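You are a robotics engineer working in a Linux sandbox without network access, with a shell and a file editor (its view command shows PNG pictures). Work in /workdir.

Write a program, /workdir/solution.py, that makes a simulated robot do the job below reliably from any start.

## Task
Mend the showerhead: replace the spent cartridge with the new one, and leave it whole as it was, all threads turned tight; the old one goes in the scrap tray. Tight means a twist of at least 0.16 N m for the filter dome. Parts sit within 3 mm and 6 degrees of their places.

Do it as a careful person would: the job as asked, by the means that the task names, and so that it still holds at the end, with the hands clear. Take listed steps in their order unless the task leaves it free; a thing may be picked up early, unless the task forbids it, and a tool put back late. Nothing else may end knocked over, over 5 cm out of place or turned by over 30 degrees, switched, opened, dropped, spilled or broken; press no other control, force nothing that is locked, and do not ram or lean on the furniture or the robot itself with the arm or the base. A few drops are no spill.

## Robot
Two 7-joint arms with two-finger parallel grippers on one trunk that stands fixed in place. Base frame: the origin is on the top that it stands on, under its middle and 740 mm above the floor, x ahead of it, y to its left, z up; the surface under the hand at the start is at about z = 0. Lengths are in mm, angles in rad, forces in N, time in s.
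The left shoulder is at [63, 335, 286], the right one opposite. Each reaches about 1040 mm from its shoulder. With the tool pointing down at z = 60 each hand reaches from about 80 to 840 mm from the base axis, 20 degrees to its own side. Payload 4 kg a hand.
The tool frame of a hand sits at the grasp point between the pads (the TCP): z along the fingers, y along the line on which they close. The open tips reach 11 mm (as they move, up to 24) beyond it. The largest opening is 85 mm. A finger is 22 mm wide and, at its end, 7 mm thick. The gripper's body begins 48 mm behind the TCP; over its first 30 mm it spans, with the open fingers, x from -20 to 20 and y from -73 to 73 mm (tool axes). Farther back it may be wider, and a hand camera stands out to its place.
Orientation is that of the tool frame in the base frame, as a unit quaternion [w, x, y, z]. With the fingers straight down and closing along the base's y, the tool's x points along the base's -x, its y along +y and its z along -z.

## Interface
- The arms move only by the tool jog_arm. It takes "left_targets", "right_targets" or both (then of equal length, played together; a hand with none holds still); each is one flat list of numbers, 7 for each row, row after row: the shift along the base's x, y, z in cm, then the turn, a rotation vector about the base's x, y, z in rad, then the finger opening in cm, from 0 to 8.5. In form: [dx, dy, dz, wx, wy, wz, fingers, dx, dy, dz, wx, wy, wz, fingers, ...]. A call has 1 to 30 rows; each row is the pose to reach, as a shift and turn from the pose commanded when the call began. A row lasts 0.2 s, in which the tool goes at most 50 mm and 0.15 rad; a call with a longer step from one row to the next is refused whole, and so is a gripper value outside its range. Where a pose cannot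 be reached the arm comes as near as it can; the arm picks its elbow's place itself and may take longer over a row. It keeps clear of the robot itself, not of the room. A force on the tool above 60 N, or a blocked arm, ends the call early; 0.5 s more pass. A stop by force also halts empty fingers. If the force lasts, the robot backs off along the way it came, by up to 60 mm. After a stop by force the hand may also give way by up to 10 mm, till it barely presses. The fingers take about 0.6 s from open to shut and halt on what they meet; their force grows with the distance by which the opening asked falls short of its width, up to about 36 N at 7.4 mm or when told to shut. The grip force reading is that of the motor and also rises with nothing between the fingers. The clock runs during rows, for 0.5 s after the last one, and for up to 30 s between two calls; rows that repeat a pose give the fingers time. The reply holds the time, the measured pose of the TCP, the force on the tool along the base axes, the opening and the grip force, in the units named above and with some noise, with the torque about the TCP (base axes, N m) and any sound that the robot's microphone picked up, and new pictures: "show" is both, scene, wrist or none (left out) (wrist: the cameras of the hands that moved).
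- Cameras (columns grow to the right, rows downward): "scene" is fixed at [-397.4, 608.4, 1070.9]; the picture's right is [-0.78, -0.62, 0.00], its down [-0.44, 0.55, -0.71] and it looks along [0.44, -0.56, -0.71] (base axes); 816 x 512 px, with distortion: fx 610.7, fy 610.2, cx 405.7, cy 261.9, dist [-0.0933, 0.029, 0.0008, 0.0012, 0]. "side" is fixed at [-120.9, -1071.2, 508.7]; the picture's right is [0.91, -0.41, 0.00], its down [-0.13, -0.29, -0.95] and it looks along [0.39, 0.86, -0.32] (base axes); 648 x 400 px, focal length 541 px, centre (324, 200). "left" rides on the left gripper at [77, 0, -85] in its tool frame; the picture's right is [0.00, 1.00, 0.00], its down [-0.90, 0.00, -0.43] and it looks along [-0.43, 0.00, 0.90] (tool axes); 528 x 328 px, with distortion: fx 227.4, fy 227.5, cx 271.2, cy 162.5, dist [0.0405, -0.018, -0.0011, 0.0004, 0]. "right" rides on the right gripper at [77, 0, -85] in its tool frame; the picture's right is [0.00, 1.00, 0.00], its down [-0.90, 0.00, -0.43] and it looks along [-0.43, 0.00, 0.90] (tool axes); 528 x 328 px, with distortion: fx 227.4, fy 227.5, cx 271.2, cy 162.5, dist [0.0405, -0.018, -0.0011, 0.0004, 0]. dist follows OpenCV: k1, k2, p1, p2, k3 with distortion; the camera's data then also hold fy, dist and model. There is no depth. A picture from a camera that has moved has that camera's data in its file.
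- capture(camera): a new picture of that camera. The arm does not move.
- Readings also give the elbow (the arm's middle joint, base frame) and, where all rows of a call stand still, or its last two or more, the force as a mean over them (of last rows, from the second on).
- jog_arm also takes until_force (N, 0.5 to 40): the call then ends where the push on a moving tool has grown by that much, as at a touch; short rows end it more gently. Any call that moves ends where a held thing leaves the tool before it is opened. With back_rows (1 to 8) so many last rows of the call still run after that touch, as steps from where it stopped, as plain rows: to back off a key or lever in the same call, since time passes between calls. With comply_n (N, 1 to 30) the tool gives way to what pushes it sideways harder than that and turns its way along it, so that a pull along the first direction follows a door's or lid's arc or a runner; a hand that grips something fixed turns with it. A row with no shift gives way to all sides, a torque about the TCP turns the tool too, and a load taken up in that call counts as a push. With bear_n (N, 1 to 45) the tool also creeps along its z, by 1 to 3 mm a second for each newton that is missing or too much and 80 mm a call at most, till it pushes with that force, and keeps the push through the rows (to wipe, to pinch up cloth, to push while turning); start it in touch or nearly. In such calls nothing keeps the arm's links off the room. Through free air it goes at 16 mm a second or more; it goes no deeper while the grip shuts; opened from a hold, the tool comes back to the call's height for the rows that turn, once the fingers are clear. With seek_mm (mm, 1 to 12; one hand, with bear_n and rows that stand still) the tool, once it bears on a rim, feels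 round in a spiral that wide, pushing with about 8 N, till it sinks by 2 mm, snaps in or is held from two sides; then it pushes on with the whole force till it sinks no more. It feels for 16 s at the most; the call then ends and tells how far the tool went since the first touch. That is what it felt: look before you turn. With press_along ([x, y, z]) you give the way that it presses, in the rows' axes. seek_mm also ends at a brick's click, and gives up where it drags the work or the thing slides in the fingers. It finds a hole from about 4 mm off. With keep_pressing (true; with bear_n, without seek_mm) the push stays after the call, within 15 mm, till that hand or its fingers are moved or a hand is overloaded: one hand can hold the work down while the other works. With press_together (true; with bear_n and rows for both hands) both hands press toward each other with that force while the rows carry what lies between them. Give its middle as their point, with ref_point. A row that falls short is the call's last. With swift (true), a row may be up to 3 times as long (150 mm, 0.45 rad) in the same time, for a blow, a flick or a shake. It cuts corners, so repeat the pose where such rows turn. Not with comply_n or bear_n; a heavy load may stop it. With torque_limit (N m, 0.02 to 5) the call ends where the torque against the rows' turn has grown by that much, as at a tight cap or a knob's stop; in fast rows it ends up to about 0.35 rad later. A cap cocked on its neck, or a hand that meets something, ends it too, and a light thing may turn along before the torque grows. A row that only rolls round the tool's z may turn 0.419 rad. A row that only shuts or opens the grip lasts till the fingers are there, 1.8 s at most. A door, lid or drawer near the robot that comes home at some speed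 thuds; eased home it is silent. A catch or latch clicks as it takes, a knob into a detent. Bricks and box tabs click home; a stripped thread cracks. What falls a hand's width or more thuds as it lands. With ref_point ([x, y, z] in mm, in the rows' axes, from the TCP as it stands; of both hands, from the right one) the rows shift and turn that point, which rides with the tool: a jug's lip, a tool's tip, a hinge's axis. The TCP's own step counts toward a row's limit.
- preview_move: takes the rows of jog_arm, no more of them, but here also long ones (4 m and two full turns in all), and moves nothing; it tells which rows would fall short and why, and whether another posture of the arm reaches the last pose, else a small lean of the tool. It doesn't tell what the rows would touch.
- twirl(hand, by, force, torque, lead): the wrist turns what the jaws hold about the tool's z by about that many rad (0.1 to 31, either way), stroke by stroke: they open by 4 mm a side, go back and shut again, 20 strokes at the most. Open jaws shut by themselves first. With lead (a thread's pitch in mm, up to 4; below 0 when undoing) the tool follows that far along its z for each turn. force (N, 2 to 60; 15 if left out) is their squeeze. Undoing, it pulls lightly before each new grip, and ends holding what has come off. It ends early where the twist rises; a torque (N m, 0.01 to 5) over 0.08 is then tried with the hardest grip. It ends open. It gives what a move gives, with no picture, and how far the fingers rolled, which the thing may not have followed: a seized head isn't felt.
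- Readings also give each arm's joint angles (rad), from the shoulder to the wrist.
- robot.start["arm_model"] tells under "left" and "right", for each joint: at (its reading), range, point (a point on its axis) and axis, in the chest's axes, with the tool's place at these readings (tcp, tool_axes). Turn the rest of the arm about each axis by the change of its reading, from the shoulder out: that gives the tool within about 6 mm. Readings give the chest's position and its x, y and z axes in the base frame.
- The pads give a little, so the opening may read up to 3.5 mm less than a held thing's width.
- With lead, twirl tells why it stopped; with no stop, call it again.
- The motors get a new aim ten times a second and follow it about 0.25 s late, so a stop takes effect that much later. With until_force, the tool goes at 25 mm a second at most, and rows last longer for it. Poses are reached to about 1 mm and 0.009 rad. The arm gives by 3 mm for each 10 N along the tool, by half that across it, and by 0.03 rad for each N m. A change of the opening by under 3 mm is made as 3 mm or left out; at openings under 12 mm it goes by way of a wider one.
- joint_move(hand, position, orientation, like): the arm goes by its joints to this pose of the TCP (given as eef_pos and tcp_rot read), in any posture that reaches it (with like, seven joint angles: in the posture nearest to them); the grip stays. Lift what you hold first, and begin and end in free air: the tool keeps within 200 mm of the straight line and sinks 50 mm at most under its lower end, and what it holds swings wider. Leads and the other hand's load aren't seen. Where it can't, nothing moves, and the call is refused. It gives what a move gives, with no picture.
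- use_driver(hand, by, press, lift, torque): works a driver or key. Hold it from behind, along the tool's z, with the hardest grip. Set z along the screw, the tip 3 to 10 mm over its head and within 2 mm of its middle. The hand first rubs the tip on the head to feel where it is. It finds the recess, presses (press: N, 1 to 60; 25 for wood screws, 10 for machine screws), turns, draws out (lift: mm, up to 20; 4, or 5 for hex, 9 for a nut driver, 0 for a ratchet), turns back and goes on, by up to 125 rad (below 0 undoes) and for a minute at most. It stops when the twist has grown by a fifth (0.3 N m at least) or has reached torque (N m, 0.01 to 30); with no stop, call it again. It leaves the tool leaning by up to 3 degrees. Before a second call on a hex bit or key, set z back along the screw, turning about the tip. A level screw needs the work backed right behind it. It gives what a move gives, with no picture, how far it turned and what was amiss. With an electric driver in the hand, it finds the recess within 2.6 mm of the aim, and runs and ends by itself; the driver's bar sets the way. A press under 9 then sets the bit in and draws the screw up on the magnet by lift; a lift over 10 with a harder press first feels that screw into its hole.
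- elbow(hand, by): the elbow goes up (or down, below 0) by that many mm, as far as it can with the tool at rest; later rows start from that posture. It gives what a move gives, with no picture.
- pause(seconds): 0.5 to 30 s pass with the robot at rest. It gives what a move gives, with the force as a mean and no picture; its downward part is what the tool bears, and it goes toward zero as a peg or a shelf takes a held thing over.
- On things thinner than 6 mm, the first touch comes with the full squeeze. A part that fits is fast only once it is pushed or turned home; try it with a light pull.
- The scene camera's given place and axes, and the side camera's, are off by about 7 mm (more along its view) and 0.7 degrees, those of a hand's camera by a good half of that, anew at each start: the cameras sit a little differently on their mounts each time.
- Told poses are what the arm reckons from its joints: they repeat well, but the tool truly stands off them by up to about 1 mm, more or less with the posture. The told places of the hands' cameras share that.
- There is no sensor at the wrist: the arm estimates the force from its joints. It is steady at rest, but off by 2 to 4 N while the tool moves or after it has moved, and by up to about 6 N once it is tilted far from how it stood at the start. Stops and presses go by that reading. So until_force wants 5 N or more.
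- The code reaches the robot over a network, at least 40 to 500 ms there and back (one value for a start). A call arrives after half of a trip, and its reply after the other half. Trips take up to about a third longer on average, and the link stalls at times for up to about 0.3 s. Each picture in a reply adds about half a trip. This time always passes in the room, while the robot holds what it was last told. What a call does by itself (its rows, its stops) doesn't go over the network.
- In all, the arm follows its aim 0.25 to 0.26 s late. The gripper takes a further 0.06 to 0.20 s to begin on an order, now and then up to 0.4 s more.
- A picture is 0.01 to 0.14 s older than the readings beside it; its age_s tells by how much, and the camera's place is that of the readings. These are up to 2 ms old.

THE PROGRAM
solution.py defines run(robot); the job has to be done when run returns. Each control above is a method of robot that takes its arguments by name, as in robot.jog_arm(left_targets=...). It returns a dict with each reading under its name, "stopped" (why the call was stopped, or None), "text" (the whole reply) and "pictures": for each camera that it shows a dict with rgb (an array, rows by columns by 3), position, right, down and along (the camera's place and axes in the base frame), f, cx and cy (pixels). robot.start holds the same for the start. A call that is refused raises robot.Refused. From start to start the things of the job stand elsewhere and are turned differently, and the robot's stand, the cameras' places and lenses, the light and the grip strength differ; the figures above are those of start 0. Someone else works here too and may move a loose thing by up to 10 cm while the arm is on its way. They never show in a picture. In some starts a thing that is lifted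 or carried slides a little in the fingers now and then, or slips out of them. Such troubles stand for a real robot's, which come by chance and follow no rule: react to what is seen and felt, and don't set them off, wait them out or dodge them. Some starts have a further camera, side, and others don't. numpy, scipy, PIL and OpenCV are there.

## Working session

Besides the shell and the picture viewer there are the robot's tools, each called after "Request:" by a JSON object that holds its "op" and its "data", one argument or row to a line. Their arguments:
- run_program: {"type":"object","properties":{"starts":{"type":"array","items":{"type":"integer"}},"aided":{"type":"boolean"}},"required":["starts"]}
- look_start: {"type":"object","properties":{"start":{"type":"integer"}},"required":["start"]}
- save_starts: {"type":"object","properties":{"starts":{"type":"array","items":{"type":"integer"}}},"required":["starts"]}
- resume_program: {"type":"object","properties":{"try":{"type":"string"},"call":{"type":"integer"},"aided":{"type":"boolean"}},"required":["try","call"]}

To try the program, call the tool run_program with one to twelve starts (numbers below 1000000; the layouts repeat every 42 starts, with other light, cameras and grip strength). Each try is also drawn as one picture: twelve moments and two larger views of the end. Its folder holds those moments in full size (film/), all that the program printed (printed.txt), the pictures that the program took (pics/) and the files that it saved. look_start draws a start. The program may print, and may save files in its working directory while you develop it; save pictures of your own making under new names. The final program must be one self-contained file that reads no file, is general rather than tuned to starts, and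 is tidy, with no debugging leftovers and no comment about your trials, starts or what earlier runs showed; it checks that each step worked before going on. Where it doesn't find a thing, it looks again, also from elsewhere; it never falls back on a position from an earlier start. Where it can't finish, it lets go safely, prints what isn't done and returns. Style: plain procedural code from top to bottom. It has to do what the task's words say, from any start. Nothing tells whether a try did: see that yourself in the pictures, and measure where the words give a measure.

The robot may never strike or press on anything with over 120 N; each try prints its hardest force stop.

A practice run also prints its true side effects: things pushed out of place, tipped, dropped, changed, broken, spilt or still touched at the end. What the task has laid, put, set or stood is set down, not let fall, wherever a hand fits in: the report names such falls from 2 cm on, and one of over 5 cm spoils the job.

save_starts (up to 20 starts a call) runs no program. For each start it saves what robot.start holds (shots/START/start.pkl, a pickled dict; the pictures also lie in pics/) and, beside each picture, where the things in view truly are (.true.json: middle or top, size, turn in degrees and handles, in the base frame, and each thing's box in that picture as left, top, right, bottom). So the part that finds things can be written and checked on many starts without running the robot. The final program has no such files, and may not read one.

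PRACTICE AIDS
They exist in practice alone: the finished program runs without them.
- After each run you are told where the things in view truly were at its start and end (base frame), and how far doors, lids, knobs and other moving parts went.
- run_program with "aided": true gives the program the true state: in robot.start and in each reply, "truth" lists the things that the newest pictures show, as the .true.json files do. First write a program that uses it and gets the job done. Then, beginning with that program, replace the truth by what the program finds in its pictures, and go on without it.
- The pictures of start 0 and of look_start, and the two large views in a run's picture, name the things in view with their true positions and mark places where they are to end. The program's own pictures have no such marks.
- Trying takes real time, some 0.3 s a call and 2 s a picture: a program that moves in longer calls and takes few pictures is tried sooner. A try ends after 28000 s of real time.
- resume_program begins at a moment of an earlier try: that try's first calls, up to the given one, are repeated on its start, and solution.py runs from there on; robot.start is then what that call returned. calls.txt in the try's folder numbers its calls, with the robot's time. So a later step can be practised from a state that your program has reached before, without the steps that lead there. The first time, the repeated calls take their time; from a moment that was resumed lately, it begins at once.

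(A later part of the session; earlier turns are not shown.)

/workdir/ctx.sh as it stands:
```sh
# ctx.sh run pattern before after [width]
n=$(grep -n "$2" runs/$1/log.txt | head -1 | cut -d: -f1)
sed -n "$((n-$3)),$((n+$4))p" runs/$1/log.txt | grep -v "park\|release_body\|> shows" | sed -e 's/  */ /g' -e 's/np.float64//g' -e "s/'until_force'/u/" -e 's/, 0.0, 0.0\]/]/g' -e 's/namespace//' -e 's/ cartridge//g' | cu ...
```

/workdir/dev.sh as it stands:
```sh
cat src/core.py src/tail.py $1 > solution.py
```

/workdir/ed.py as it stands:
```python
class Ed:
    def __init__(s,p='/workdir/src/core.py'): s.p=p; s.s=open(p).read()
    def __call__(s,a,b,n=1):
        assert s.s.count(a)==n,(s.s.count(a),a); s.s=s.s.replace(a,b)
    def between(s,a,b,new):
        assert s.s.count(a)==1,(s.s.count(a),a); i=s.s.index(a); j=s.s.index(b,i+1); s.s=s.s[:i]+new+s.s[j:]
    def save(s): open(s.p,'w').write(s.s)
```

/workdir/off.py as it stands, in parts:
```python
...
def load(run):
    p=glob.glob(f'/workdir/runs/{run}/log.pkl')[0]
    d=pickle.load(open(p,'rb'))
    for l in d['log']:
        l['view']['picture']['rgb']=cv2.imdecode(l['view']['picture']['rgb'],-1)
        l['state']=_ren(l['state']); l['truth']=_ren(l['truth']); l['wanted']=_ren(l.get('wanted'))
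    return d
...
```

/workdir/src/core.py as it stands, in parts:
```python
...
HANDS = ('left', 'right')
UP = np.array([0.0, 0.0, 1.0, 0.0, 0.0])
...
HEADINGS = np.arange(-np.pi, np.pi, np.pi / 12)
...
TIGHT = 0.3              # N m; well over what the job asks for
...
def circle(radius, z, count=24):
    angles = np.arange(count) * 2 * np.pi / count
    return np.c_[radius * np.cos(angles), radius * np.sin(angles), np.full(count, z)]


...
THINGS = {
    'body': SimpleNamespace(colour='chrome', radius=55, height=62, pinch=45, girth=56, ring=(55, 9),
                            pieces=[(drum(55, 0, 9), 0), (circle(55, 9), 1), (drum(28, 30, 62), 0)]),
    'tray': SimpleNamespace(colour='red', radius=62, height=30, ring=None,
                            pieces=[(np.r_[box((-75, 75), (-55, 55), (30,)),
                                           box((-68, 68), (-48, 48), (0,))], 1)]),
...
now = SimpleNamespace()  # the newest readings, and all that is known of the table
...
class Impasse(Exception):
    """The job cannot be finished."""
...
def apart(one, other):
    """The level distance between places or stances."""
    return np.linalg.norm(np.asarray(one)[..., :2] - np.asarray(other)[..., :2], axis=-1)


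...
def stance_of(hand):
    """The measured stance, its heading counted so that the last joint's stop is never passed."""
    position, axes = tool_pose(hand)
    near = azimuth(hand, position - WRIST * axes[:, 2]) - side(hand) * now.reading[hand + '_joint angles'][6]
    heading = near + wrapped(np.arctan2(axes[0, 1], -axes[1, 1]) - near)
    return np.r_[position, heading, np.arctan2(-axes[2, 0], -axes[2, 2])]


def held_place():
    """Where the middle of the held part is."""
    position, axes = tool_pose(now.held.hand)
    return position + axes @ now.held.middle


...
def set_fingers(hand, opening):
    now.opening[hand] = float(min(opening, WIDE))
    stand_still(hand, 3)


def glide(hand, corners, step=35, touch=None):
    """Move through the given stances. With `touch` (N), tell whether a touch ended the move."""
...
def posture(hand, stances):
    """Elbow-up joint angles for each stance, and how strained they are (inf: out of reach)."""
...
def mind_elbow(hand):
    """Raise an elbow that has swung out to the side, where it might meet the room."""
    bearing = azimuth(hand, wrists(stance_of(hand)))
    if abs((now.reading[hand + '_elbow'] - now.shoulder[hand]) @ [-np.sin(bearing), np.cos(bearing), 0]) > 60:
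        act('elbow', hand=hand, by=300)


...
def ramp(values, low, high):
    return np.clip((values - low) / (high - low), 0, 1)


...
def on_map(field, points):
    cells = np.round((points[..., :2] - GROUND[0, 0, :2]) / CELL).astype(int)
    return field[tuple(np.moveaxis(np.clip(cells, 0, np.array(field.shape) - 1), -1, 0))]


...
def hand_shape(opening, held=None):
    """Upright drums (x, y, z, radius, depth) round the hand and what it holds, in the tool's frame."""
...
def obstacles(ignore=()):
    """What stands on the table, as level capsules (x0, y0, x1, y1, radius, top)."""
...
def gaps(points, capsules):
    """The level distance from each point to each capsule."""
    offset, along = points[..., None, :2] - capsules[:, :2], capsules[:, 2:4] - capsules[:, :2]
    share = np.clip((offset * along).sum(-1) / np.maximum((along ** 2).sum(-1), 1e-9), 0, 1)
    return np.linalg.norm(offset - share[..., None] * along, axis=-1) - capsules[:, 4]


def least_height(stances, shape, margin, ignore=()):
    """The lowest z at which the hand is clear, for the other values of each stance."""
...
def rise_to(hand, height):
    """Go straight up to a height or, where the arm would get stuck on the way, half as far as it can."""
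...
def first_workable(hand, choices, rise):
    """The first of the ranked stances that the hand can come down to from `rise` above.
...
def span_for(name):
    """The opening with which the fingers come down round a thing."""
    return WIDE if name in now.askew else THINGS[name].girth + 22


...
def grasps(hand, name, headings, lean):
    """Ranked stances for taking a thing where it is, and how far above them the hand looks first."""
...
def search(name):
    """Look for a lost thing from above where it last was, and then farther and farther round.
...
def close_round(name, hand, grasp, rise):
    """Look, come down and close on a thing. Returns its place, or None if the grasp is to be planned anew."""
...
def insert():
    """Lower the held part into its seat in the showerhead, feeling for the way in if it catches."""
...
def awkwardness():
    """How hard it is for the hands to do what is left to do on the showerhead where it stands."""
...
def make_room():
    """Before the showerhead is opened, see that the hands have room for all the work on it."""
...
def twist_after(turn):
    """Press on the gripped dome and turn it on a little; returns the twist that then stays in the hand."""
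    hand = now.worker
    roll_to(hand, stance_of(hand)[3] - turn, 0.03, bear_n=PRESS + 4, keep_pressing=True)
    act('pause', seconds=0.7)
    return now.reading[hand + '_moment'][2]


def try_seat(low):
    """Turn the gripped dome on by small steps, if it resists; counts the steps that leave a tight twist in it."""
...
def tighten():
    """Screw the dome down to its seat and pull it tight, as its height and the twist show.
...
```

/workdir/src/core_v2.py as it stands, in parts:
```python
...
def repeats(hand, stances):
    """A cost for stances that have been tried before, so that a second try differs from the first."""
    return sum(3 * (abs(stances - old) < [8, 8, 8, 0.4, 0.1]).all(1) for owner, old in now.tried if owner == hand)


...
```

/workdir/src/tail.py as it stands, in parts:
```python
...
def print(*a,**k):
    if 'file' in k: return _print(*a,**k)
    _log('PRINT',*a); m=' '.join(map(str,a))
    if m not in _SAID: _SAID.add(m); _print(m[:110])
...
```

```bash
cd /workdir && python3 - <<'EOF'
from ed import Ed
rep=Ed()
rep("""                glide(hand, path, step=45)
                mind_elbow(hand)
""","""                for first in range(0, len(path), 30):
                    glide(hand, path[first:first + 30], step=45)
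                    mind_elbow(hand)
""")
rep.between("def shift_body():","def make_room():",'''def room_after(shift):
    """The room round the showerhead once it is slid by so much; 0 if something is in the way."""
    line = now.places['body'][:3] + np.outer(np.linspace(0, 1, 12), shift)
    room = np.minimum(gaps(line, obstacles(['body'])).min(1), on_map(now.to_edge, line)) - THINGS['body'].radius
    return room[-1] if room[1:].min() >= min(room[0], 8) else 0


def slide_body(shift):
    """Slide the showerhead along the table. Tells whether a hand had a way to do so."""
    slide = np.outer(np.linspace(0, 1, 8), np.r_[shift, 0, 0])
    for lean, hand in [(lean, hand) for lean in (0, -0.4, 0.4, -0.8, 0.8) for hand in HANDS]:
        takes, rise = grasps(hand, 'body', HEADINGS, lean)
        takes = [(cost, stance) for cost, stance in takes
                 if np.isfinite(posture(hand, np.r_[stance + slide, stance + slide + rise * UP])[1]).all()
                 and (least_height(stance + slide, hand_shape(span_for('body')), 4, ['body']) <= stance[2]).all()]
        grasp = first_workable(hand, takes, rise)
        if grasp is not None:
            if close_round('body', hand, grasp, rise) is not None:
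                glide(hand, [stance_of(hand) + slide[-1]], step=8)
                now.places['body'] = now.places['body'] + slide[-1]
                set_fingers(hand, span_for('body'))
                rise_to(hand, grasp[2] + rise)
            return True
    return False


def shift_body():
    """Slide the showerhead a little way, to where the hands have more room."""
    home, options = now.places['body'].copy(), []
    now.cramped.append(home.copy())
    for shift in np.concatenate([circle(distance, 0, 12 + distance // 10) for distance in (45, 90, 150, 220)]):
        room = room_after(shift)
        if room > 12 and apart(home[:3] + shift, now.cramped).min() > 35:
            now.places['body'] = home + np.r_[shift, 0, 0]
            options.append((min(awkwardness(), 50) + np.linalg.norm(shift) / 40 + 3 * ramp(-room, -80, -12), shift))
            now.places['body'] = home
    options.sort(key=lambda option: option[0])
    if len(now.cramped) >= 10 or not any(slide_body(shift) for _, shift in options):
        raise Impasse('the hands have no room to work on the showerhead')


def slide_back():
    """Slide the mended showerhead back to where it stood before it was shifted, or close to there."""
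    way = now.cramped[0][:3] - now.places['body'][:3]
    shifts = [way, *(way + circle(25, 0, 8))]
    if not any(room_after(shift) > 0 and slide_body(shift) for shift in shifts):
        raise Impasse('the showerhead is mended, but there is no way back to where it stood')
    now.in_doubt = True


''')
rep("""            steps.append(finish[name])
    return steps""","""            steps.append(finish[name])
    if now.cramped and apart(now.cramped[0], now.places['body']) > 40:
        steps.append(('slide the showerhead back', slide_back, ()))
    return steps""")
rep.save()
EOF
grep -n "def make_room" src/core.py; awk 'length>120' src/core.py; sed -n '/^def slide_back/,/^def press_home/p' src/core.py; grep -h "> shift_body" -A3 runs/034_start233/log.txt runs/032_start191/log.txt| head -0; sh dev.sh
```

```text
1505:def make_room():
def slide_back():
    """Slide the mended showerhead back to where it stood before it was shifted, or close to there."""
    way = now.cramped[0][:3] - now.places['body'][:3]
    shifts = [way, *(way + circle(25, 0, 8))]
    if not any(room_after(shift) > 0 and slide_body(shift) for shift in shifts):
        raise Impasse('the showerhead is mended, but there is no way back to where it stood')
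    now.in_doubt = True


def make_room():
    """Before the showerhead is opened, see that the hands have room for all the work on it."""
    for hand in HANDS:
        park(hand)
    if np.isfinite(awkwardness()) and once_opened(plan_brace, 'tray'):
        now.secured.add('body')
    else:
        shift_body()


def press_home():
```

```bash
cd /workdir && python3 - <<'EOF'
from ed import Ed
rep=Ed()
rep("""        raise Impasse('the showerhead is mended, but there is no way back to where it stood')
""","""        print('Not done: there is no way to slide the showerhead back to where it stood.')
        now.cramped.clear()
""")
rep.save()
EOF
sh dev.sh
```

```text
(no output)
```

Request:
{"op": "run_program", "data": {
  "starts": [257,260,264,270,275,289,290,292,258,259,261,262],
  "aided": true
}}

```text
start 257: the program ran to its end; ended at 650 s after 417 calls; force stops 0; side effects: none; picture: runs/040_start257/film.png
truly, at the start (base frame, mm): showerhead body middle [145.0, -49.0, 31.0], turned -35.0 degrees; new cartridge middle [41.0, -173.0, 33.0], turned 108.0 degrees; filter dome middle [145.0, -49.0, 94.0], turned -35.0 degrees; shower scrap top [77.0, 165.0, 4.0], turned -71.0 degrees; leaflet middle [373.0, -67.0, 133.0], turned -85.0 degrees
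truly, at the end (base frame, mm): showerhead body middle [147.0, -54.0, 31.0], turned -32.0 degrees; new cartridge middle [147.0, -54.0, 61.0], turned 76.0 degrees; filter dome middle [147.0, -54.0, 94.0], turned 71.0 degrees; spent cartridge middle [76.0, 166.0, 37.0], turned 137.0 degrees; shower scrap top [77.0, 165.0, 4.0], turned -71.0 degrees
The showerhead is mended.

start 260: the program ran to its end; ended at 535 s after 325 calls; force stops 0; side effects: none; picture: runs/040_start260/film.png
truly, at the start (base frame, mm): showerhead body middle [181.0, -29.0, 31.0], turned -53.0 degrees; new cartridge middle [236.0, -170.0, 33.0], turned -43.0 degrees; filter dome middle [181.0, -29.0, 94.0], turned -53.0 degrees; shower scrap top [251.0, 153.0, 4.0], turned -89.0 degrees; leaflet middle [481.0, -128.0, 133.0], turned -72.0 degrees; scrap tray middle [251.0, 153.0, 15.0], turned -89.0 degrees
truly, at the end (base frame, mm): showerhead body middle [182.0, -32.0, 31.0], turned -56.0 degrees; new cartridge middle [182.0, -33.0, 61.0], turned -45.0 degrees; filter dome middle [182.0, -32.0, 94.0], turned 81.0 degrees; spent cartridge middle [250.0, 157.0, 37.0], turned -84.0 degrees; shower scrap top [251.0, 153.0, 4.0], turned -89.0 degrees
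The showerhead is mended.

start 264: the program ran to its end; ended at 604 s after 379 calls; force stops 0; side effects: none; picture: runs/040_start264/film.png
truly, at the start (base frame, mm): showerhead body middle [8.0, -178.0, 31.0], turned -109.0 degrees; new cartridge middle [225.0, -433.0, 33.0], turned 129.0 degrees; filter dome middle [8.0, -178.0, 94.0], turned -109.0 degrees; shower scrap top [179.0, -153.0, 4.0], turned -110.0 degrees; leaflet middle [388.0, -89.0, 133.0], turned -88.0 degrees; scrap tray middle [179.0, -153.0, 15.0], turned -110.0 degrees
truly, at the end (base frame, mm): showerhead body middle [7.0, -174.0, 31.0], turned -122.0 degrees; new cartridge middle [7.0, -175.0, 61.0], turned 70.0 degrees; filter dome middle [7.0, -174.0, 94.0], turned -58.0 degrees; spent cartridge middle [178.0, -155.0, 37.0], turned -64.0 degrees; shower scrap top [179.0, -153.0, 4.0], turned -110.0 degrees
The showerhead is mended.

start 270: the program ran to its end; ended at 609 s after 382 calls; force stops 0; side effects: none; picture: runs/040_start270/film.png
truly, at the start (base frame, mm): showerhead body middle [144.0, -50.0, 31.0], turned -61.0 degrees; new cartridge middle [100.0, -229.0, 33.0], turned 149.0 degrees; filter dome middle [144.0, -50.0, 94.0], turned -61.0 degrees; shower scrap top [106.0, 122.0, 4.0], turned -85.0 degrees; leaflet middle [452.0, -20.0, 133.0], turned -110.0 degrees
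truly, at the end (base frame, mm): showerhead body middle [145.0, -54.0, 31.0], turned -58.0 degrees; new cartridge middle [145.0, -54.0, 61.0], turned 72.0 degrees; filter dome middle [145.0, -54.0, 94.0], turned 45.0 degrees; spent cartridge middle [112.0, 96.0, 37.0], turned -55.0 degrees
The showerhead is mended.

start 275: the program ran to its end; ended at 697 s after 442 calls; force stops 0; side effects: none; picture: runs/040_start275/film.png
truly, at the start (base frame, mm): showerhead body middle [31.0, 171.0, 31.0], turned -114.0 degrees; new cartridge middle [107.0, -29.0, 33.0], turned 151.0 degrees; filter dome middle [31.0, 171.0, 94.0], turned -114.0 degrees; shower scrap top [183.0, 133.0, 4.0], turned -82.0 degrees; leaflet middle [430.0, 150.0, 133.0], turned -82.0 degrees; scrap tray middle [183.0, 133.0, 15.0], turned -82.0 degrees
truly, at the end (base frame, mm): showerhead body middle [32.0, 169.0, 31.0], turned -119.0 degrees; new cartridge middle [32.0, 169.0, 61.0], turned -169.0 degrees; strainer cap middle [32.0, 168.0, 91.0], turned -130.0 degrees; filter dome middle [32.0, 169.0, 94.0], turned -18.0 degrees; spent cartridge middle [183.0, 135.0, 37.0], turned -130.0 degrees; shower scrap top [183.0, 133.0, 4.0], turned -82.0 degrees
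The showerhead is mended.

start 289: the program ran to its end; ended at 643 s after 359 calls; force stops 0; side effects: none; picture: runs/040_start289/film.png
truly, at the start (base frame, mm): showerhead body middle [201.0, -182.0, 31.0], turned -148.0 degrees; new cartridge middle [210.0, -52.0, 33.0], turned -150.0 degrees; filter dome middle [201.0, -182.0, 94.0], turned -148.0 degrees; shower scrap top [110.0, 167.0, 4.0], turned -89.0 degrees; leaflet middle [399.0, -1.0, 133.0], turned -92.0 degrees
truly, at the end (base frame, mm): showerhead body middle [199.0, -183.0, 31.0], turned -153.0 degrees; new cartridge middle [199.0, -183.0, 61.0], turned -171.0 degrees; filter dome middle [199.0, -183.0, 94.0], turned -51.0 degrees; spent cartridge middle [112.0, 167.0, 37.0], turned 18.0 degrees; shower scrap top [110.0, 167.0, 4.0], turned -89.0 degrees
The showerhead is mended.

start 290: the program ran to its end; ended at 667 s after 408 calls; force stops 0; side effects: none; picture: runs/040_start290/film.png
truly, at the start (base frame, mm): showerhead body middle [153.0, -59.0, 31.0], turned -137.0 degrees; new cartridge middle [136.0, -249.0, 33.0], turned -172.0 degrees; filter dome middle [153.0, -59.0, 94.0], turned -137.0 degrees; shower scrap top [153.0, 158.0, 4.0], turned -109.0 degrees; leaflet middle [448.0, -22.0, 133.0], turned -80.0 degrees
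truly, at the end (base frame, mm): showerhead body middle [151.0, -62.0, 31.0], turned -154.0 degrees; new cartridge middle [151.0, -62.0, 61.0], turned 172.0 degrees; filter dome middle [151.0, -62.0, 94.0], turned -53.0 degrees; spent cartridge middle [153.0, 159.0, 37.0], turned 148.0 degrees
the spent cartridge slipped out of the fingers
The showerhead is mended.

start 292: the program ran to its end; ended at 735 s after 386 calls; force stops 0; side effects: none; picture: runs/040_start292/film.png
truly, at the start (base frame, mm): showerhead body middle [77.0, 165.0, 31.0], turned 60.0 degrees; new cartridge middle [243.0, 168.0, 33.0], turned -169.0 degrees; filter dome middle [77.0, 165.0, 94.0], turned 60.0 degrees; shower scrap top [181.0, -70.0, 4.0], turned 60.0 degrees; scrap tray middle [181.0, -70.0, 15.0], turned 60.0 degrees
truly, at the end (base frame, mm): showerhead body middle [77.0, 165.0, 31.0], turned 55.0 degrees; new cartridge middle [77.0, 165.0, 61.0], turned -160.0 degrees; filter dome middle [77.0, 165.0, 94.0], turned 156.0 degrees; spent cartridge middle [169.0, -92.0, 37.0], turned 31.0 degrees; shower scrap top [181.0, -70.0, 4.0], turned 60.0 degrees
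The showerhead is mended.

start 258: the program ran to its end; ended at 688 s after 329 calls; force stops 0; side effects: none; picture: runs/040_start258/film.png
truly, at the start (base frame, mm): showerhead body middle [247.0, -112.0, 31.0], turned -73.0 degrees; new cartridge middle [162.0, -258.0, 33.0], turned 161.0 degrees; filter dome middle [247.0, -112.0, 94.0], turned -73.0 degrees; shower scrap top [133.0, 139.0, 4.0], turned -76.0 degrees; leaflet middle [498.0, -230.0, 133.0], turned -101.0 degrees
truly, at the end (base frame, mm): showerhead body middle [248.0, -118.0, 31.0], turned -84.0 degrees; new cartridge middle [248.0, -118.0, 61.0], turned 104.0 degrees; filter dome middle [248.0, -118.0, 94.0], turned 2.0 degrees; spent cartridge middle [132.0, 140.0, 37.0], turned -102.0 degrees; shower scrap top [133.0, 139.0, 4.0], turned -76.0 degrees
The showerhead is mended.

start 259: the program ran to its end; ended at 570 s after 334 calls; force stops 0; side effects: none; picture: runs/040_start259/film.png
truly, at the start (base frame, mm): showerhead body middle [327.0, 244.0, 31.0], turned -103.0 degrees; new cartridge middle [229.0, 122.0, 33.0], turned 119.0 degrees; filter dome middle [327.0, 244.0, 94.0], turned -103.0 degrees; shower scrap top [293.0, 475.0, 4.0], turned -119.0 degrees; leaflet middle [497.0, 69.0, 133.0], turned -126.0 degrees; scrap tray middle [293.0, 475.0, 15.0], turned -119.0 degrees
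truly, at the end (base frame, mm): showerhead body middle [327.0, 245.0, 31.0], turned -142.0 degrees; new cartridge middle [327.0, 245.0, 61.0], turned 80.0 degrees; filter dome middle [327.0, 245.0, 94.0], turned -85.0 degrees; spent cartridge middle [291.0, 475.0, 37.0], turned -127.0 degrees; shower scrap top [293.0, 475.0, 4.0], turned -119.0 degrees; leaflet middle [497.0, 69.0, 133.0], turned -126.0 degrees
The showerhead is mended.

start 261: the program ran to its end; ended at 642 s after 346 calls; force stops 0; side effects: none; picture: runs/040_start261/film.png
truly, at the start (base frame, mm): showerhead body middle [185.0, -236.0, 31.0], turned 70.0 degrees; new cartridge middle [312.0, -303.0, 33.0], turned -154.0 degrees; filter dome middle [185.0, -236.0, 94.0], turned 70.0 degrees; shower scrap top [210.0, -506.0, 4.0], turned 83.0 degrees; scrap tray middle [210.0, -506.0, 15.0], turned 83.0 degrees
truly, at the end (base frame, mm): showerhead body middle [185.0, -243.0, 31.0], turned 63.0 degrees; new cartridge middle [185.0, -243.0, 61.0], turned 166.0 degrees; filter dome middle [185.0, -243.0, 94.0], turned -134.0 degrees; spent cartridge middle [212.0, -507.0, 37.0], turned 4.0 degrees; shower scrap top [210.0, -506.0, 4.0], turned 83.0 degrees; scrap tray middle [210.0, -506.0, 15.0], turned 83.0 degrees; leaflet middle [-131.0, -323.0, 133.0], turned 98.0 degrees
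the spent cartridge came down on something
The showerhead is mended.

start 262: the program ran to its end; ended at 591 s after 327 calls; force stops 0; side effects: none; picture: runs/040_start262/film.png
truly, at the start (base frame, mm): showerhead body middle [203.0, -1.0, 31.0], turned -88.0 degrees; new cartridge middle [177.0, -162.0, 33.0], turned -9.0 degrees; filter dome middle [203.0, -1.0, 94.0], turned -88.0 degrees; shower scrap top [261.0, 158.0, 4.0], turned -98.0 degrees; leaflet middle [486.0, -64.0, 133.0], turned -82.0 degrees; scrap tray middle [261.0, 158.0, 15.0], turned -98.0 degrees
truly, at the end (base frame, mm): showerhead body middle [206.0, -3.0, 31.0], turned -100.0 degrees; new cartridge middle [206.0, -3.0, 61.0], turned -50.0 degrees; filter dome middle [206.0, -3.0, 94.0], turned -12.0 degrees; spent cartridge middle [264.0, 177.0, 37.0], turned -131.0 degrees; shower scrap top [261.0, 158.0, 4.0], turned -98.0 degrees
The showerhead is mended.
```

```bash
cd /workdir; cp src/core.py src/core_v9.py; grep -c "FLIP\|WOUND" runs/040*/log.txt | grep -v ":0"; sh ctx.sh 040_start261 "came down on" 8 22 190; echo; n=$(grep -n "< tighten" runs/040_start259/log.txt | cut -d: -f1); sed -n "$((n-46)),${n}p" runs/040_start259/log.txt | grep -v "> twist" | sed 's/  */ /g' | cut -c1-175
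```

```text
runs/040_start257/log.txt:15
[ 287.6] jog_ l 3 [ 182.3 -232.1 89.5 -1.05 -0.3 ] w 40.7 F [-0.2, -2.1, 3.3] Mz 0.04 e 71 
[ 291.9] jog_ l 17 [ 182.6 -231.9 154.9 -1.05 -0.3 ] w 40.7 F [1.0, -1.4, -1.6] Mz 0.03 e 74 
[ 291.9] < take True 0.2s
[ 291.9] > set_down table
[ 293.5] elbo l 0 {'by': 300} [ 182.1 -232.2 154.6 -1.05 -0.3 ] w 40.7 F [-0.2, -1.9, -1.1] Mz 0.06 e 49 left hand out of reach, approached as far as the arm can: row 1
[ 296.0] jog_ l 6 [ 337.8 -166.6 91.5 -1.05 -0.3 ] w 40.5 F [-2.3, 0.0, -2.6] Mz -0.01 e 62 
[ 296.0] OBS#27 l table body[184.2, -236.4, 31.0] err[-0.8, 0.6] tilt0 lost stack [] 0.1s
[ 298.1] jog_ l 20 {u: 6} [ 337.6 -165.6 87.8 -1.05 -0.3 ] w 40.5 F [-0.2, -1.8, -0.3] Mz -0.06 e 60 stopped in row 3 (left hand): the force on the tool changed by as much
[ 298.1] PRINT the spent came down on something
[ 298.1] > recover
[ 298.1] > set_down table
[ 300.3] jog_ l 5 [ 340.4 -166.3 92.6 -1.57 -0.31] w 40.5 F [-1.5, -1.1, 0.1] Mz 0.05 e 121 
[ 300.3] OBS#28 l table body[184.2, -236.4, 31.0] err[-0.8, 0.6] tilt0 lost stack [] 0.1s
[ 304.4] jog_ l 20 {u: 6} [ 339.8 -165.8 63.5 -1.57 -0.3 ] w 40.5 F [0.0, -1.0, 0.7] Mz -0.09 e 114 stopped in row 13 (left hand): the force on the tool changed by as muc
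[ 306.7] jog_ l 3 [ 339.8 -165.5 63.3 -1.57 -0.3 ] w 56.4 F [-0.1, -0.8, 0.0] Mz -0.12 e 114 
[ 308.1] jog_ l 3 [ 340.4 -165.1 107.1 -1.57 -0.3 ] w 56.4 F [-1.9, -3.1, -2.3] Mz 0.12 e 118 
[ 310.0] jog_ l 3 [ 340.1 -165.5 107.3 -1.57 -0.3 ] w 85.3 F [-2.2, -3.1, -2.3] Mz 0.13 e 118 
[ 310.0] OBS#29 l spent body[184.2, -236.4, 31.0] err[-0.8, 1.6] tilt0 spent[340.9, -171.1, 33.0] err[-0.1, -0.1] tilt0 lost stack [] 0.2s
[ 310.0] < set_down None 0.4s
[ 313.0] paus l 0 {'seconds': 1.5} [ 340.1 -165.5 107.3 -1.57 -0.3 ] w 85.3 F [-2.1, -3.1, -2.4] Mz 0.14 e 118 
[ 314.5] jog_ l 3 [ 340.1 -165.5 107.3 -1.57 -0.3 ] w 85.3 F [-2.2, -3.1, -2.3] Mz 0.13 e 118 
[ 316.2] jog_ l 3 [ 340.3 -165.5 200.5 -1.57 -0.3 ] w 85.3 F [0.1, -2.0, -1.5] Mz -0.08 e 115 
[ 318.1] jog_ r 3 [ 188.8 -244.2 51.2 -1.05 0.94] w 78.0 F [0.2, 0.3, -0.6] Mz 0.13 e 7 
[ 320.4] elbo l 0 {'by': 300} [ 340.1 -165.5 199.9 -1.57 -0.3 ] w 85.3 F [-0.2, -1.0, -0.5] Mz -0.21 e 26 left hand out of reach, approached as far as the arm can: row 1
[ 323.7] jog_ l 7 [345.9 104.7 287.3 -0.71 -0.13] w 85.3 F [-0.8, -3.9, 1.0] Mz 0.08 e 2 
[ 325.8] jog_ l 6 [349.4 330. 359.9 0. -0.01] w 85.3 F [0.9, -2.8, 0.1] Mz 0.06 e 18 
[ 327.8] jog_ r 4 [ 188.1 -244.7 170.5 -1.05 0.94] w 78.0 F [0.2, -0.3, -3.3] Mz -0.24 e 12 

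[ 501.8] jog_ l 2 [326.3 244.3 101.9 -1.81 -0. ] w 76.5 F [-0.5, 0.6, -0.5] Mz -0.12 e 33 
[ 504.9] jog_ l 8 [326.8 244.5 101.6 1.19 -0. ] w 76.5 F [-0.2, 0.2, 0.0] Mz -0.05 e -98 
[ 507.0] jog_ l 7 {'until_force': 6} [326.3 243.9 87.3 1.18 -0. ] w 76.5 F [-0.1, -1.2, 2.0] Mz -0.03 e -97 stopped in row 7 (left hand): the force on the tool changed by as m
[ 509.1] jog_ l 3 [325.6 244.3 87.4 1.18 -0. ] w 55.2 F [-2.6, -0.6, 1.9] Mz 0.02 e -97 
[ 510.8] jog_ l 5 {'bear_n': 16, 'keep_pressing': True} [325.7 244.3 87.3 1.18 -0. ] w 55.2 F [-4.6, 0.1, 14.9] Mz 0.01 e -97 
[ 513.1] jog_ l 25 {'bear_n': 16, 'torque_limit': 0.3} [325.6 244.8 87.2 0.7 -0. ] w 55.2 F [-1.6, 1.3, 1.2] Mz -0.05 e -74 stopped in row 5 (left hand): the torque grew by th
[ 514.8] jog_ l 3 [325.6 244.8 87.2 0.7 -0. ] w 76.5 F [-1.0, 0.2, 0.7] Mz 0.04 e -74 
[ 515.8] jog_ l 2 [325.1 244.1 107.1 0.7 -0. ] w 76.5 F [-0.7, -0.2, 0.5] Mz 0.14 e -71 
[ 517.3] elbo l 0 {'by': 300} [325.4 244.2 106.9 0.7 -0. ] w 76.5 F [-0.3, -0.3, 0.1] Mz 0.01 e -39 left hand out of reach, approached as far as the arm can: row 1
[ 518.4] jog_ l 2 [325.3 244.6 106.9 1.19 -0. ] w 76.5 F [-0.3, -0.4, -0.5] Mz 0.06 e -54 
[ 520.9] jog_ l 9 {'until_force': 6} [325.7 245.1 86.9 1.19 -0. ] w 76.5 F [-1.0, -1.4, 1.0] Mz 0.2 e -55 stopped in row 9 (left hand): the force on the tool changed by as muc
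[ 523.1] jog_ l 3 [326.2 245. 87. 1.19 -0. ] w 55.2 F [1.7, -0.2, 0.4] Mz 0.19 e -56 
[ 524.8] jog_ l 5 {'bear_n': 16, 'keep_pressing': True} [326.2 245. 86.9 1.19 -0. ] w 55.2 F [-1.2, 0.7, 15.3] Mz 0.24 e -56 
[ 525.7] jog_ l 1 {'bear_n': 20, 'keep_pressing': True} [326.2 245. 86.9 1.19 -0. ] w 55.2 F [-1.6, 0.8, 18.3] Mz 0.25 e -56 
[ 527.1] paus l 0 {'seconds': 0.7} [326.2 245. 86.9 1.19 -0. ] w 55.2 F [-2.2, 1.1, 21.4] Mz 0.22 e -56 
[ 527.1] < twist_after 0.22 0.0s
[ 528.7] jog_ l 5 {'bear_n': 20, 'keep_pressing': True} [326.2 245. 86.8 1.08 -0. ] w 55.2 F [-3.7, -0.6, 21.2] Mz 0.27 e -51 
[ 530.1] paus l 0 {'seconds': 0.7} [326.2 245. 86.8 1.08 -0. ] w 55.2 F [-3.8, -0.6, 21.5] Mz 0.27 e -51 
[ 530.1] < twist_after 0.27 0.0s
[ 532.6] jog_ l 25 {'bear_n': 16, 'torque_limit': 0.3} [326.2 245.5 86.7 0.4 -0.01] w 55.7 F [-1.2, -1.0, 0.3] Mz -0.15 e -25 stopped in row 7 (left hand): the torque grew by 
[ 534.1] jog_ l 3 [326.2 245.5 86.9 0.4 -0.01] w 76.0 F [-0.8, -0.9, 0.1] Mz -0.02 e -25 
[ 535.2] jog_ l 2 [327. 245.6 107.1 0.4 -0.01] w 76.0 F [-0.6, -0.6, -1.2] Mz 0.14 e -24 
[ 536.6] jog_ l 2 [327. 245.5 106.5 1.2 -0.01] w 76.0 F [-1.1, -0.6, -1.4] Mz 0.01 e -103 
[ 539.1] jog_ l 9 {'until_force': 6} [326.4 245.8 86.9 1.19 -0. ] w 76.0 F [-1.8, -1.6, 1.6] Mz 0.19 e -103 stopped in row 9 (left hand): the force on the tool changed by as m
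[ 541.3] jog_ l 3 [326.2 245.8 87. 1.19 -0. ] w 55.2 F [-1.6, -1.4, 0.6] Mz 0.23 e -103 
[ 543.0] jog_ l 5 {'bear_n': 16, 'keep_pressing': True} [326.2 245.8 87. 1.19 0. ] w 55.2 F [-4.0, -0.8, 13.7] Mz 0.22 e -102 
[ 543.9] jog_ l 1 {'bear_n': 20, 'keep_pressing': True} [326.2 245.8 87. 1.19 0. ] w 55.2 F [-5.0, -0.7, 20.0] Mz 0.2 e -102 
[ 545.3] paus l 0 {'seconds': 0.7} [326.2 245.9 86.9 1.19 0. ] w 55.2 F [-5.0, -0.9, 20.1] Mz 0.23 e -102 
[ 545.3] < twist_after 0.23 0.0s
[ 546.7] jog_ l 4 {'bear_n': 20, 'keep_pressing': True} [326.8 245.8 86.8 1.08 0. ] w 55.2 F [-1.2, -1.6, 17.1] Mz 0.46 e -96 
[ 548.1] paus l 0 {'seconds': 0.7} [326.8 245.8 86.8 1.08 0. ] w 55.2 F [-2.3, -0.7, 19.1] Mz 0.46 e -96 
[ 548.1] < twist_after 0.46 0.0s
[ 549.4] jog_ l 3 {'bear_n': 20, 'keep_pressing': True} [326.7 245.7 86.8 1.01 0. ] w 55.2 F [-2.9, -1.1, 20.1] Mz 0.97 e -93 
[ 550.8] paus l 0 {'seconds': 0.7} [326.7 245.7 86.8 1.01 0. ] w 55.2 F [-2.8, -1.9, 20.5] Mz 0.74 e -93 
[ 550.8] < twist_after 0.74 0.0s
[ 552.1] jog_ l 3 {'bear_n': 20, 'keep_pressing': True} [326.9 245.7 86.8 0.95 0. ] w 55.2 F [-1.4, -1.9, 18.9] Mz 0.8 e -90 
[ 553.5] paus l 0 {'seconds': 0.7} [326.9 245.7 86.8 0.95 0. ] w 55.2 F [-1.5, -2.0, 19.0] Mz 0.86 e -89 
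[ 553.5] < twist_after 0.86 0.0s
[ 554.9] jog_ l 3 [327.4 245.7 86.8 0.94 0. ] w 76.5 F [-2.0, -1.2, 18.5] Mz 0.58 e -88 
[ 556.0] jog_ l 2 [326.3 245.8 100.4 0.93 0. ] w 76.5 F [-0.5, -1.3, -0.7] Mz 0.07 e -89 
[ 556.0] < tighten None 0.3s
```

```bash
cd /workdir && python3 - <<'EOF'
import sys; sys.path.insert(0,'/workdir')
from off import *
d=load('040_start259')
print(d['log'][8]['truth']['body'].keys())
print([(round(l['time']),l['truth']['body'].get('turn',l['truth']['body'].get('yaw'))) for l in d['log'] if 'body' in l['truth']])
EOF
n=$(grep -n "> tighten" runs/040_start259/log.txt | cut -d: -f1); tail -n +$n runs/040_start259/log.txt | grep "torque_limit\|until_force" | sed 's/  */ /g' | cut -c1-175; grep -n "FLIP\|WOUND" runs/040_start257/log.txt | sed 's/  */ /g' | cut -c1-140
```

```text
dict_keys(['name', 'centre', 'size', 'yaw', 'tilt', 'foot_top_z'])
[(4, -103.0), (9, -103.0), (13, -103.0), (15, -103.0), (20, -103.0), (24, -103.0), (48, -103.0), (53, -103.0), (61, -103.0), (64, -103.0), (66, -103.0), (174, -103.0), (180, -103.0), (183, -103.0), (185, -103.0), (186, -103.0), (190, -103.0), (199, -103.0), (204, -103.0), (208, -103.0), (211, -103.0), (213, -103.0), (214, -103.0), (219, -103.0), (227, -103.0), (243, -103.0), (247, -103.0), (257, -103.0), (265, -103.0), (283, -103.0), (287, -103.0), (299, -103.0), (309, -103.0), (314, -103.0), (319, -103.0), (324, -103.0), (327, -103.0), (338, -103.0), (340, -103.0), (354, -103.0), (357, -103.0), (365, -103.0), (367, -103.0), (374, -103.0), (377, -103.0), (380, -103.0), (386, -103.0), (393, -103.0), (397, -103.0), (405, -103.0), (408, -103.0), (560, -142.0)]
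[ 413.1] jog_ l 10 {'until_force': 10} [327.8 244. 117.2 1.19 -0. ] w 76.5 F [-1.0, -0.2, 0.5] Mz 0.03 e -56 
[ 414.3] jog_ l 3 {'until_force': 10} [326.8 243.7 104.5 1.19 -0. ] w 76.5 F [-0.5, -0.8, 1.0] Mz -0.06 e -59 
[ 416.4] jog_ l 8 {'until_force': 6} [327.9 243.4 91.8 1.19 -0. ] w 76.5 F [-1.1, -0.5, 1.7] Mz 0.08 e -60 stopped in row 7 (left hand): the force on the tool changed by as mu
[ 426.7] jog_ l 25 {'bear_n': 16, 'torque_limit': 0.45} [327.2 244.3 90.9 -1.8 0.01] w 55.7 F [-6.2, 2.9, 15.1] Mz 0.0 e 45 
[ 435.1] jog_ l 8 {'until_force': 6} [327.7 243.2 91.1 1.18 -0. ] w 76.0 F [0.6, -0.6, 1.1] Mz -0.05 e -105 stopped in row 7 (left hand): the force on the tool changed by as m
[ 445.4] jog_ l 25 {'bear_n': 16, 'torque_limit': 0.45} [327. 244.5 90.2 -1.81 0. ] w 54.7 F [-4.3, 2.8, 14.4] Mz 0.02 e 15 
[ 453.8] jog_ l 8 {'until_force': 6} [327.1 244.4 89.9 1.18 -0. ] w 76.8 F [0.1, -0.7, 1.6] Mz -0.04 e -124 stopped in row 7 (left hand): the force on the tool changed by as m
[ 463.6] jog_ l 25 {'bear_n': 16, 'torque_limit': 0.45} [326.6 244. 89. -1.81 0. ] w 55.7 F [-5.9, 1.1, 18.1] Mz 0.19 e 5 
[ 471.9] jog_ l 8 {'until_force': 6} [327.4 243.9 89.3 1.19 -0. ] w 76.0 F [0.1, 0.0, 0.1] Mz 0.08 e -111 stopped in row 7 (left hand): the force on the tool changed by as muc
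[ 480.9] jog_ l 25 {'bear_n': 16, 'torque_limit': 0.45} [326.2 244.5 88. -1.81 0. ] w 56.0 F [-4.6, 0.0, 15.7] Mz 0.02 e 14 
[ 489.4] jog_ l 8 {'until_force': 6} [326.5 245. 88.2 1.18 0. ] w 76.5 F [-0.6, -0.5, 0.8] Mz 0.06 e -82 stopped in row 7 (left hand): the force on the tool changed by as much
[ 498.8] jog_ l 25 {'bear_n': 16, 'torque_limit': 0.3} [326.1 243.8 87.2 -1.81 -0. ] w 54.7 F [-4.7, -2.6, 16.8] Mz 0.11 e 33 
[ 507.0] jog_ l 7 {'until_force': 6} [326.3 243.9 87.3 1.18 -0. ] w 76.5 F [-0.1, -1.2, 2.0] Mz -0.03 e -97 stopped in row 7 (left hand): the force on the tool changed by as m
[ 513.1] jog_ l 25 {'bear_n': 16, 'torque_limit': 0.3} [325.6 244.8 87.2 0.7 -0. ] w 55.2 F [-1.6, 1.3, 1.2] Mz -0.05 e -74 stopped in row 5 (left hand): the torque grew by th
[ 520.9] jog_ l 9 {'until_force': 6} [325.7 245.1 86.9 1.19 -0. ] w 76.5 F [-1.0, -1.4, 1.0] Mz 0.2 e -55 stopped in row 9 (left hand): the force on the tool changed by as muc
[ 532.6] jog_ l 25 {'bear_n': 16, 'torque_limit': 0.3} [326.2 245.5 86.7 0.4 -0.01] w 55.7 F [-1.2, -1.0, 0.3] Mz -0.15 e -25 stopped in row 7 (left hand): the torque grew by 
[ 539.1] jog_ l 9 {'until_force': 6} [326.4 245.8 86.9 1.19 -0. ] w 76.0 F [-1.8, -1.6, 1.6] Mz 0.19 e -103 stopped in row 9 (left hand): the force on the tool changed by as m
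352:[ 374.6] jog_ r 20 [134.8 -53.5 152.7 1.28 -0.01] w 40.9 F [1.7, -1.2, -0.4] Mz -0.03 e 116 WOUND 
353:[ 377.2] jog_ r 10 [ 76.7 167. 119. 2.09 -0. ] w 40.9 F [1.9, -1.3, -0.1] Mz -0.08 e 111 WOUND 
355:[ 382.1] jog_ r 20 {'until_force': 6} [ 77.8 163.1 61.3 2.09 -0. ] w 40.9 F [1.2, -1.4, 3.8] Mz 0.18 e 99 WOUND 
356:[ 383.1] jog_ r 9 {'until_force': 6} [ 77.8 163. 61.4 2.1 -0.01] w 40.9 F [2.4, -0.9, 1.7] Mz 0.13 e 100 WOUND stopped in row 2 (right h
357:[ 384.6] jog_ r 3 [ 77.7 163. 61.3 2.1 -0.01] w 56.4 F [2.0, -1.2, 1.3] Mz 0.14 e 102 WOUND 
358:[ 385.8] jog_ r 3 [ 78. 163.2 106.6 2.1 -0.01] w 56.4 F [1.6, -0.5, 0.3] Mz -0.09 e 101 WOUND 
359:[ 387.2] jog_ r 3 [ 77.8 163.3 105.9 2.1 -0.01] w 85.1 F [0.4, -0.6, 1.2] Mz 0.01 e 102 WOUND 
366:[ 389.0] elbo r 0 {'by': 300} [ 77.7 163.4 106. 2.1 -0.01] w 85.1 F [1.4, -1.8, 1.7] Mz -0.04 e 46 WOUND right hand out of reach, approa
367:[ 391.7] jog_ r 8 [ 168.8 -104.8 170.6 1.27 -0. ] w 85.1 F [0.4, 0.4, 1.6] Mz -0.02 e 50 WOUND 
368:[ 393.8] jog_ r 7 [ 263.3 -380.7 227.4 0.42 -0. ] w 85.1 F [0.6, -0.9, 0.0] Mz 0.03 e -191 WOUND 
369:[ 395.6] elbo r 0 {'by': 300} [ 263.6 -380.3 227.4 0.42 -0. ] w 85.1 F [1.3, -1.1, 1.4] Mz 0.04 e -84 WOUND right hand out of reach, app
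370:[ 399.0] jog_ r 14 [ 120.8 -601.2 352.5 -1.28 -0. ] w 85.1 F [1.1, -0.3, 0.3] Mz -0.07 e -159 WOUND 
371:[ 400.2] elbo r 0 {'by': 300} [ 121. -601.5 351.5 -1.28 -0. ] w 85.1 F [1.2, -0.1, -0.1] Mz -0.01 e -111 WOUND right hand out of reach, 
372:[ 400.9] jog_ r 1 [ 109.8 -615.7 360. -1.4 -0. ] w 85.1 F [0.7, -1.8, 1.8] Mz 0.15 e -117 WOUND 
373:[ 402.1] elbo r 0 {'by': 300} [ 110.2 -615.3 360.2 -1.39 -0. ] w 85.1 F [1.5, -1.0, 2.1] Mz 0.15 e -86 WOUND right hand out of reach, ap
```

```bash
cd /workdir && grep -n " 498.8 s\| 513.1 s\| 510.8 s" runs/040_start259/calls.txt; cat > solution.py <<'EOF'
import numpy as np
def run(robot):
    def tr(tag,r):
        t={x['name']:x for x in robot.capture(camera='left').get('truth',[])}
        w,x,y,z=r['left_tcp_rot']
        print(tag,'body',t['showerhead body']['yaw'],'dome',t['filter dome']['yaw'],'hand',round(np.degrees(2*np.arctan2(y,x)),1),'Mz',r['left_moment'][2],'Fz',r['left_ft_force'][2],'g',r['left_grip_force'],(r['stopped'] or '')[:20])
    def jog(rows,**k): return robot.jog_arm(left_targets=np.ravel(rows).astype(float).tolist(),**k)
    tr('start',robot.start)
    for i in range(16):
        jog([[0,0,0,0,0,-.03*j,4.7] for j in (1,2,3)],bear_n=16,keep_pressing=True)
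        tr(i,robot.pause(seconds=.7))
EOF
```

```text
289:289 498.8 s jog_arm
295:295 510.8 s jog_arm
296:296 513.1 s jog_arm
```

Request:
{"op": "resume_program", "data": {
  "try": "040_start259",
  "call": 295,
  "aided": true
}}

```text
start 259: the program ran to its end; ended at 558 s after 49 calls; force stops 0; side effects: shower dome is still touched; picture: runs/041_start259/film.png
truly, at the start (base frame, mm): showerhead body middle [327.0, 244.0, 31.0], turned -103.0 degrees; new cartridge middle [229.0, 122.0, 33.0], turned 119.0 degrees; filter dome middle [327.0, 244.0, 94.0], turned -103.0 degrees; shower scrap top [293.0, 475.0, 4.0], turned -119.0 degrees; leaflet middle [497.0, 69.0, 133.0], turned -126.0 degrees; scrap tray middle [293.0, 475.0, 15.0], turned -119.0 degrees
truly, at the end (base frame, mm): showerhead body middle [328.0, 244.0, 31.0], turned -140.0 degrees; new cartridge middle [328.0, 244.0, 61.0], turned 82.0 degrees; filter dome middle [328.0, 244.0, 94.0], turned -83.0 degrees; spent cartridge middle [291.0, 475.0, 37.0], turned -127.0 degrees; shower scrap top [293.0, 475.0, 4.0], turned -119.0 degrees; leaflet middle [497.0, 69.0, 133.0], turned -126.0 degrees; scrap tray middle [293.0, 475.0, 15.0], turned -119.0 degrees
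start body -103.0 dome -2.0 hand 67.8 Mz 0.01 Fz 14.9 g 33.2 
0 body -103.0 dome -7.0 hand 62.7 Mz 0.09 Fz 14.8 g 33.4 
1 body -103.0 dome -12.0 hand 57.6 Mz 0.11 Fz 14.7 g 33.1 
2 body -103.0 dome -18.0 hand 52.6 Mz -0.04 Fz 17.2 g 33.0 
3 body -103.0 dome -23.0 hand 47.5 Mz 0.3 Fz 16.5 g 33.2 
4 body -103.0 dome -28.0 hand 42.3 Mz 0.26 Fz 17.1 g 33.4 
5 body -103.0 dome -33.0 hand 37.6 Mz 0.27 Fz 14.5 g 33.5 
6 body -103.0 dome -38.0 hand 32.5 Mz 0.17 Fz 17.3 g 32.9 
7 body -103.0 dome -43.0 hand 27.3 Mz 0.29 Fz 16.6 g 33.0 
8 body -105.0 dome -48.0 hand 22.4 Mz 0.55 Fz 15.6 g 33.4 
9 body -109.0 dome -52.0 hand 17.7 Mz 0.52 Fz 15.4 g 33.5 
10 body -114.0 dome -58.0 hand 12.5 Mz 0.43 Fz 15.6 g 33.4 
11 body -120.0 dome -63.0 hand 7.3 Mz 0.55 Fz 15.5 g 33.4 
12 body -125.0 dome -68.0 hand 2.2 Mz 0.5 Fz 14.9 g 33.4 
13 body -130.0 dome -73.0 hand -3.0 Mz 0.58 Fz 14.7 g 33.0 
14 body -135.0 dome -78.0 hand -8.0 Mz 0.62 Fz 16.3 g 33.0 
15 body -140.0 dome -83.0 hand -13.4 Mz 0.56 Fz 16.7 g 33.2
```

```bash
cd /workdir; cat > t43.py <<'EOF'
import glob,re,sys
for f in sorted(sum([glob.glob(f'runs/{p}_*/log.txt') for p in sys.argv[1:]],[])):
    out=[];cur=None;t=open(f).read()
    if '> tighten' not in t: continue
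    t=t[t.rindex('> tighten'):]; h0=None
    for l in t.split('\n'):
        g=re.search(r'\[ *(-?[\d.]+) +(-?[\d.]+) +(-?[\d.]+) +(-?[\d.]+) +(-?[\d.]+) *\]',l)
        if 'until_force' in l and g: h0=float(g.group(4)); z=float(g.group(3)); cur=None
        if 'torque_limit' in l and 'stopped' in l: out.append(f'S{h0-float(g.group(4)):.1f}')
        elif 'torque_limit' in l and out: out.append('full')
        if '< twist_after' in l:
            v=float(l.split()[-2])
            if cur is None: cur=v; out.append('|')
            else: out.append(f'{v-cur:.2f}')
    print(f[5:8],f.split('start')[1][:3],' '.join(out))
EOF
python3 t43.py 032 034 039 040
```

```text
032 130 | 0.10 S0.7 | 0.69 0.59
032 131 S0.7 | 0.58 0.52
032 163 | -0.01 S0.8 | 0.56 0.43
032 170 | 0.11 S0.7 | 0.54 0.70
032 173 S0.5 | -0.08 S0.3 | 0.67 0.65
032 176 | 0.09 S0.8 | 0.55 0.68
032 177 | 0.16 0.16 0.06 -0.02 0.22 S0.9 | 0.36 0.32
032 180 | -0.09 S0.7 | 0.51 0.38
032 186 | -0.02 S0.6 | 0.57 0.49
032 191 | 0.00 S0.7 | 0.40 0.55
032 193 S0.5 | 0.32 0.32
032 200 | -0.13 S1.1 | 0.25 0.33 0.59
034 222 S2.6 full full full full S1.3 | 0.54 0.65
034 223 | -0.05 S0.6 | 0.17 0.32 0.57
034 224 S0.7 | 0.17 0.79 0.71
034 225 | 0.13 S0.6 | 0.63 0.62
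034 226 S0.6 | 0.76 0.66
034 227 | 0.16 0.06 0.12 0.14 0.10 S0.7 | 0.40 0.43
034 229 S1.6 | 0.11 S2.2 | 0.63 0.88
034 230 | -0.04 S0.5 | 0.30 0.26 0.56
034 231 | -0.05 S0.8 | 0.65 0.57
034 232 S0.3 S3.0 | 0.22 0.36 0.16 0.33
034 233 | 0.05 S0.8 | 0.53 0.41
039 245 | 0.09 S0.7 | 0.38 0.52
039 246 | 0.28 0.21 0.26 0.17 0.21 S0.8 | 0.50 0.45
039 247 S0.8 | 0.83 0.61
039 248 | -0.02 S0.7 | 0.57 0.54
039 249 | 0.14 S0.6 | 0.73 0.67
039 250 S0.7 | 0.54 0.38
039 251 S0.8 | 0.75 0.59
039 252 | -0.11 S0.6 | 0.18 0.61 0.74
039 253 | 0.24 0.01 0.19 0.38 0.15 S0.7 | 0.17 0.24 0.33 0.29 0.23
039 254 | 0.14 S0.6 | 0.58 -0.09 0.61
039 255 | 0.05 S0.9 | 0.63 0.59
039 256 | -0.17 S0.6 | 0.29 0.62 0.64
040 257 | -0.07 S0.6 | 0.64 0.88
040 258 S0.5 full full full full | -0.18 full | 0.06 S0.3 | 0.39 0.59
040 259 S0.5 | 0.05 S0.8 | 0.23 0.51 0.63
040 260 S0.6 | 0.26 0.61 0.73
040 261 S2.0 | 0.24 0.20 0.47 0.16 0.65
040 262 | 0.04 S0.8 | 0.77 0.62
040 264 | 0.06 S0.8 | 0.40 0.70
040 270 | -0.08 S0.5 | 0.18 0.25 0.35 0.62
040 275 | -0.05 S0.5 | 0.24 0.24 0.59 0.29 0.39
040 289 | 0.02 S0.7 | 0.48 0.59
040 290 S2.8 | 0.05 S1.1 | 0.64 0.56
040 292 S3.0 | 0.01 S0.3 | 0.04 S0.4 | 0.56 0.63
```

```bash
cd /workdir && python3 - <<'EOF'
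from ed import Ed
rep=Ed()
rep('''def posture(hand, stances):''','''def feel_down(hand, stance, beyond):
    """Lower a hand until it touches, at most `beyond` under a stance. Tells whether it did.

    The force reading is rough, so a touch that comes early counts only if it repeats.
    """
    last = np.inf
    while glide(hand, [stance - beyond * UP], step=3, touch=6):
        height = stance_of(hand)[2]
        if height < stance[2] + 2 or height > last - 1.5:
            return True
        last = height
    return False


def posture(hand, stances):''')
rep("if not glide(hand, [release - 30 * UP], step=3, touch=6):","if not feel_down(hand, release, 30):")
rep("if not glide(hand, [release - 7 * UP], step=3, touch=6):","if not feel_down(hand, release, 7):")
rep("if not glide(hand, [home - 5 * UP], step=3, touch=6):","if not feel_down(hand, home, 5):")
rep("if not glide(hand, [over - 5 * UP], step=3, touch=6):","if not feel_down(hand, over, 5):")
rep("glide(hand, [stance_of(hand) - held_place()[2] * UP], step=3, touch=6)","feel_down(hand, stance_of(hand) - held_place()[2] * UP, 0)")
rep("glide(hand, [start - 2 * UP], step=2, touch=6)","feel_down(hand, start, 2)")
rep.between("def try_seat(low):","def tighten():",'''def try_seat(low):
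    """Turn the gripped dome on by small steps, if it resists; counts the steps that leave a tight twist in it."""
    slack = twist_after(0)
    twists = [twist_after(0.12) - slack]
    while (max(twists) > TIGHT / 2 and len(twists) < 6 and stance_of(now.worker)[3] > low
           and sum(twist > HARD_STOP for twist in twists) < 2):
        twists.append(twist_after(0.08) - slack)
    return sum(twist > TIGHT for twist in twists)


''')
rep("""TRAY_FLOOR = 4
""","""HARD_STOP = 0.45         # N m; only the very end of the thread gives such a twist
TRAY_FLOOR = 4
""")
rep.save()
EOF
grep -n "touch=" src/core.py; sh dev.sh x_slip.py
```

```text
304:def glide(hand, corners, step=35, touch=None):
324:    while glide(hand, [stance - beyond * UP], step=3, touch=6):
1265:    if any(glide(hand, [stage], step=5, touch=10) for stage in (stance + 12 * UP, stance)) and name not in now.askew:
1432:        if glide(hand, [release + above * UP], step=4, touch=6):
```

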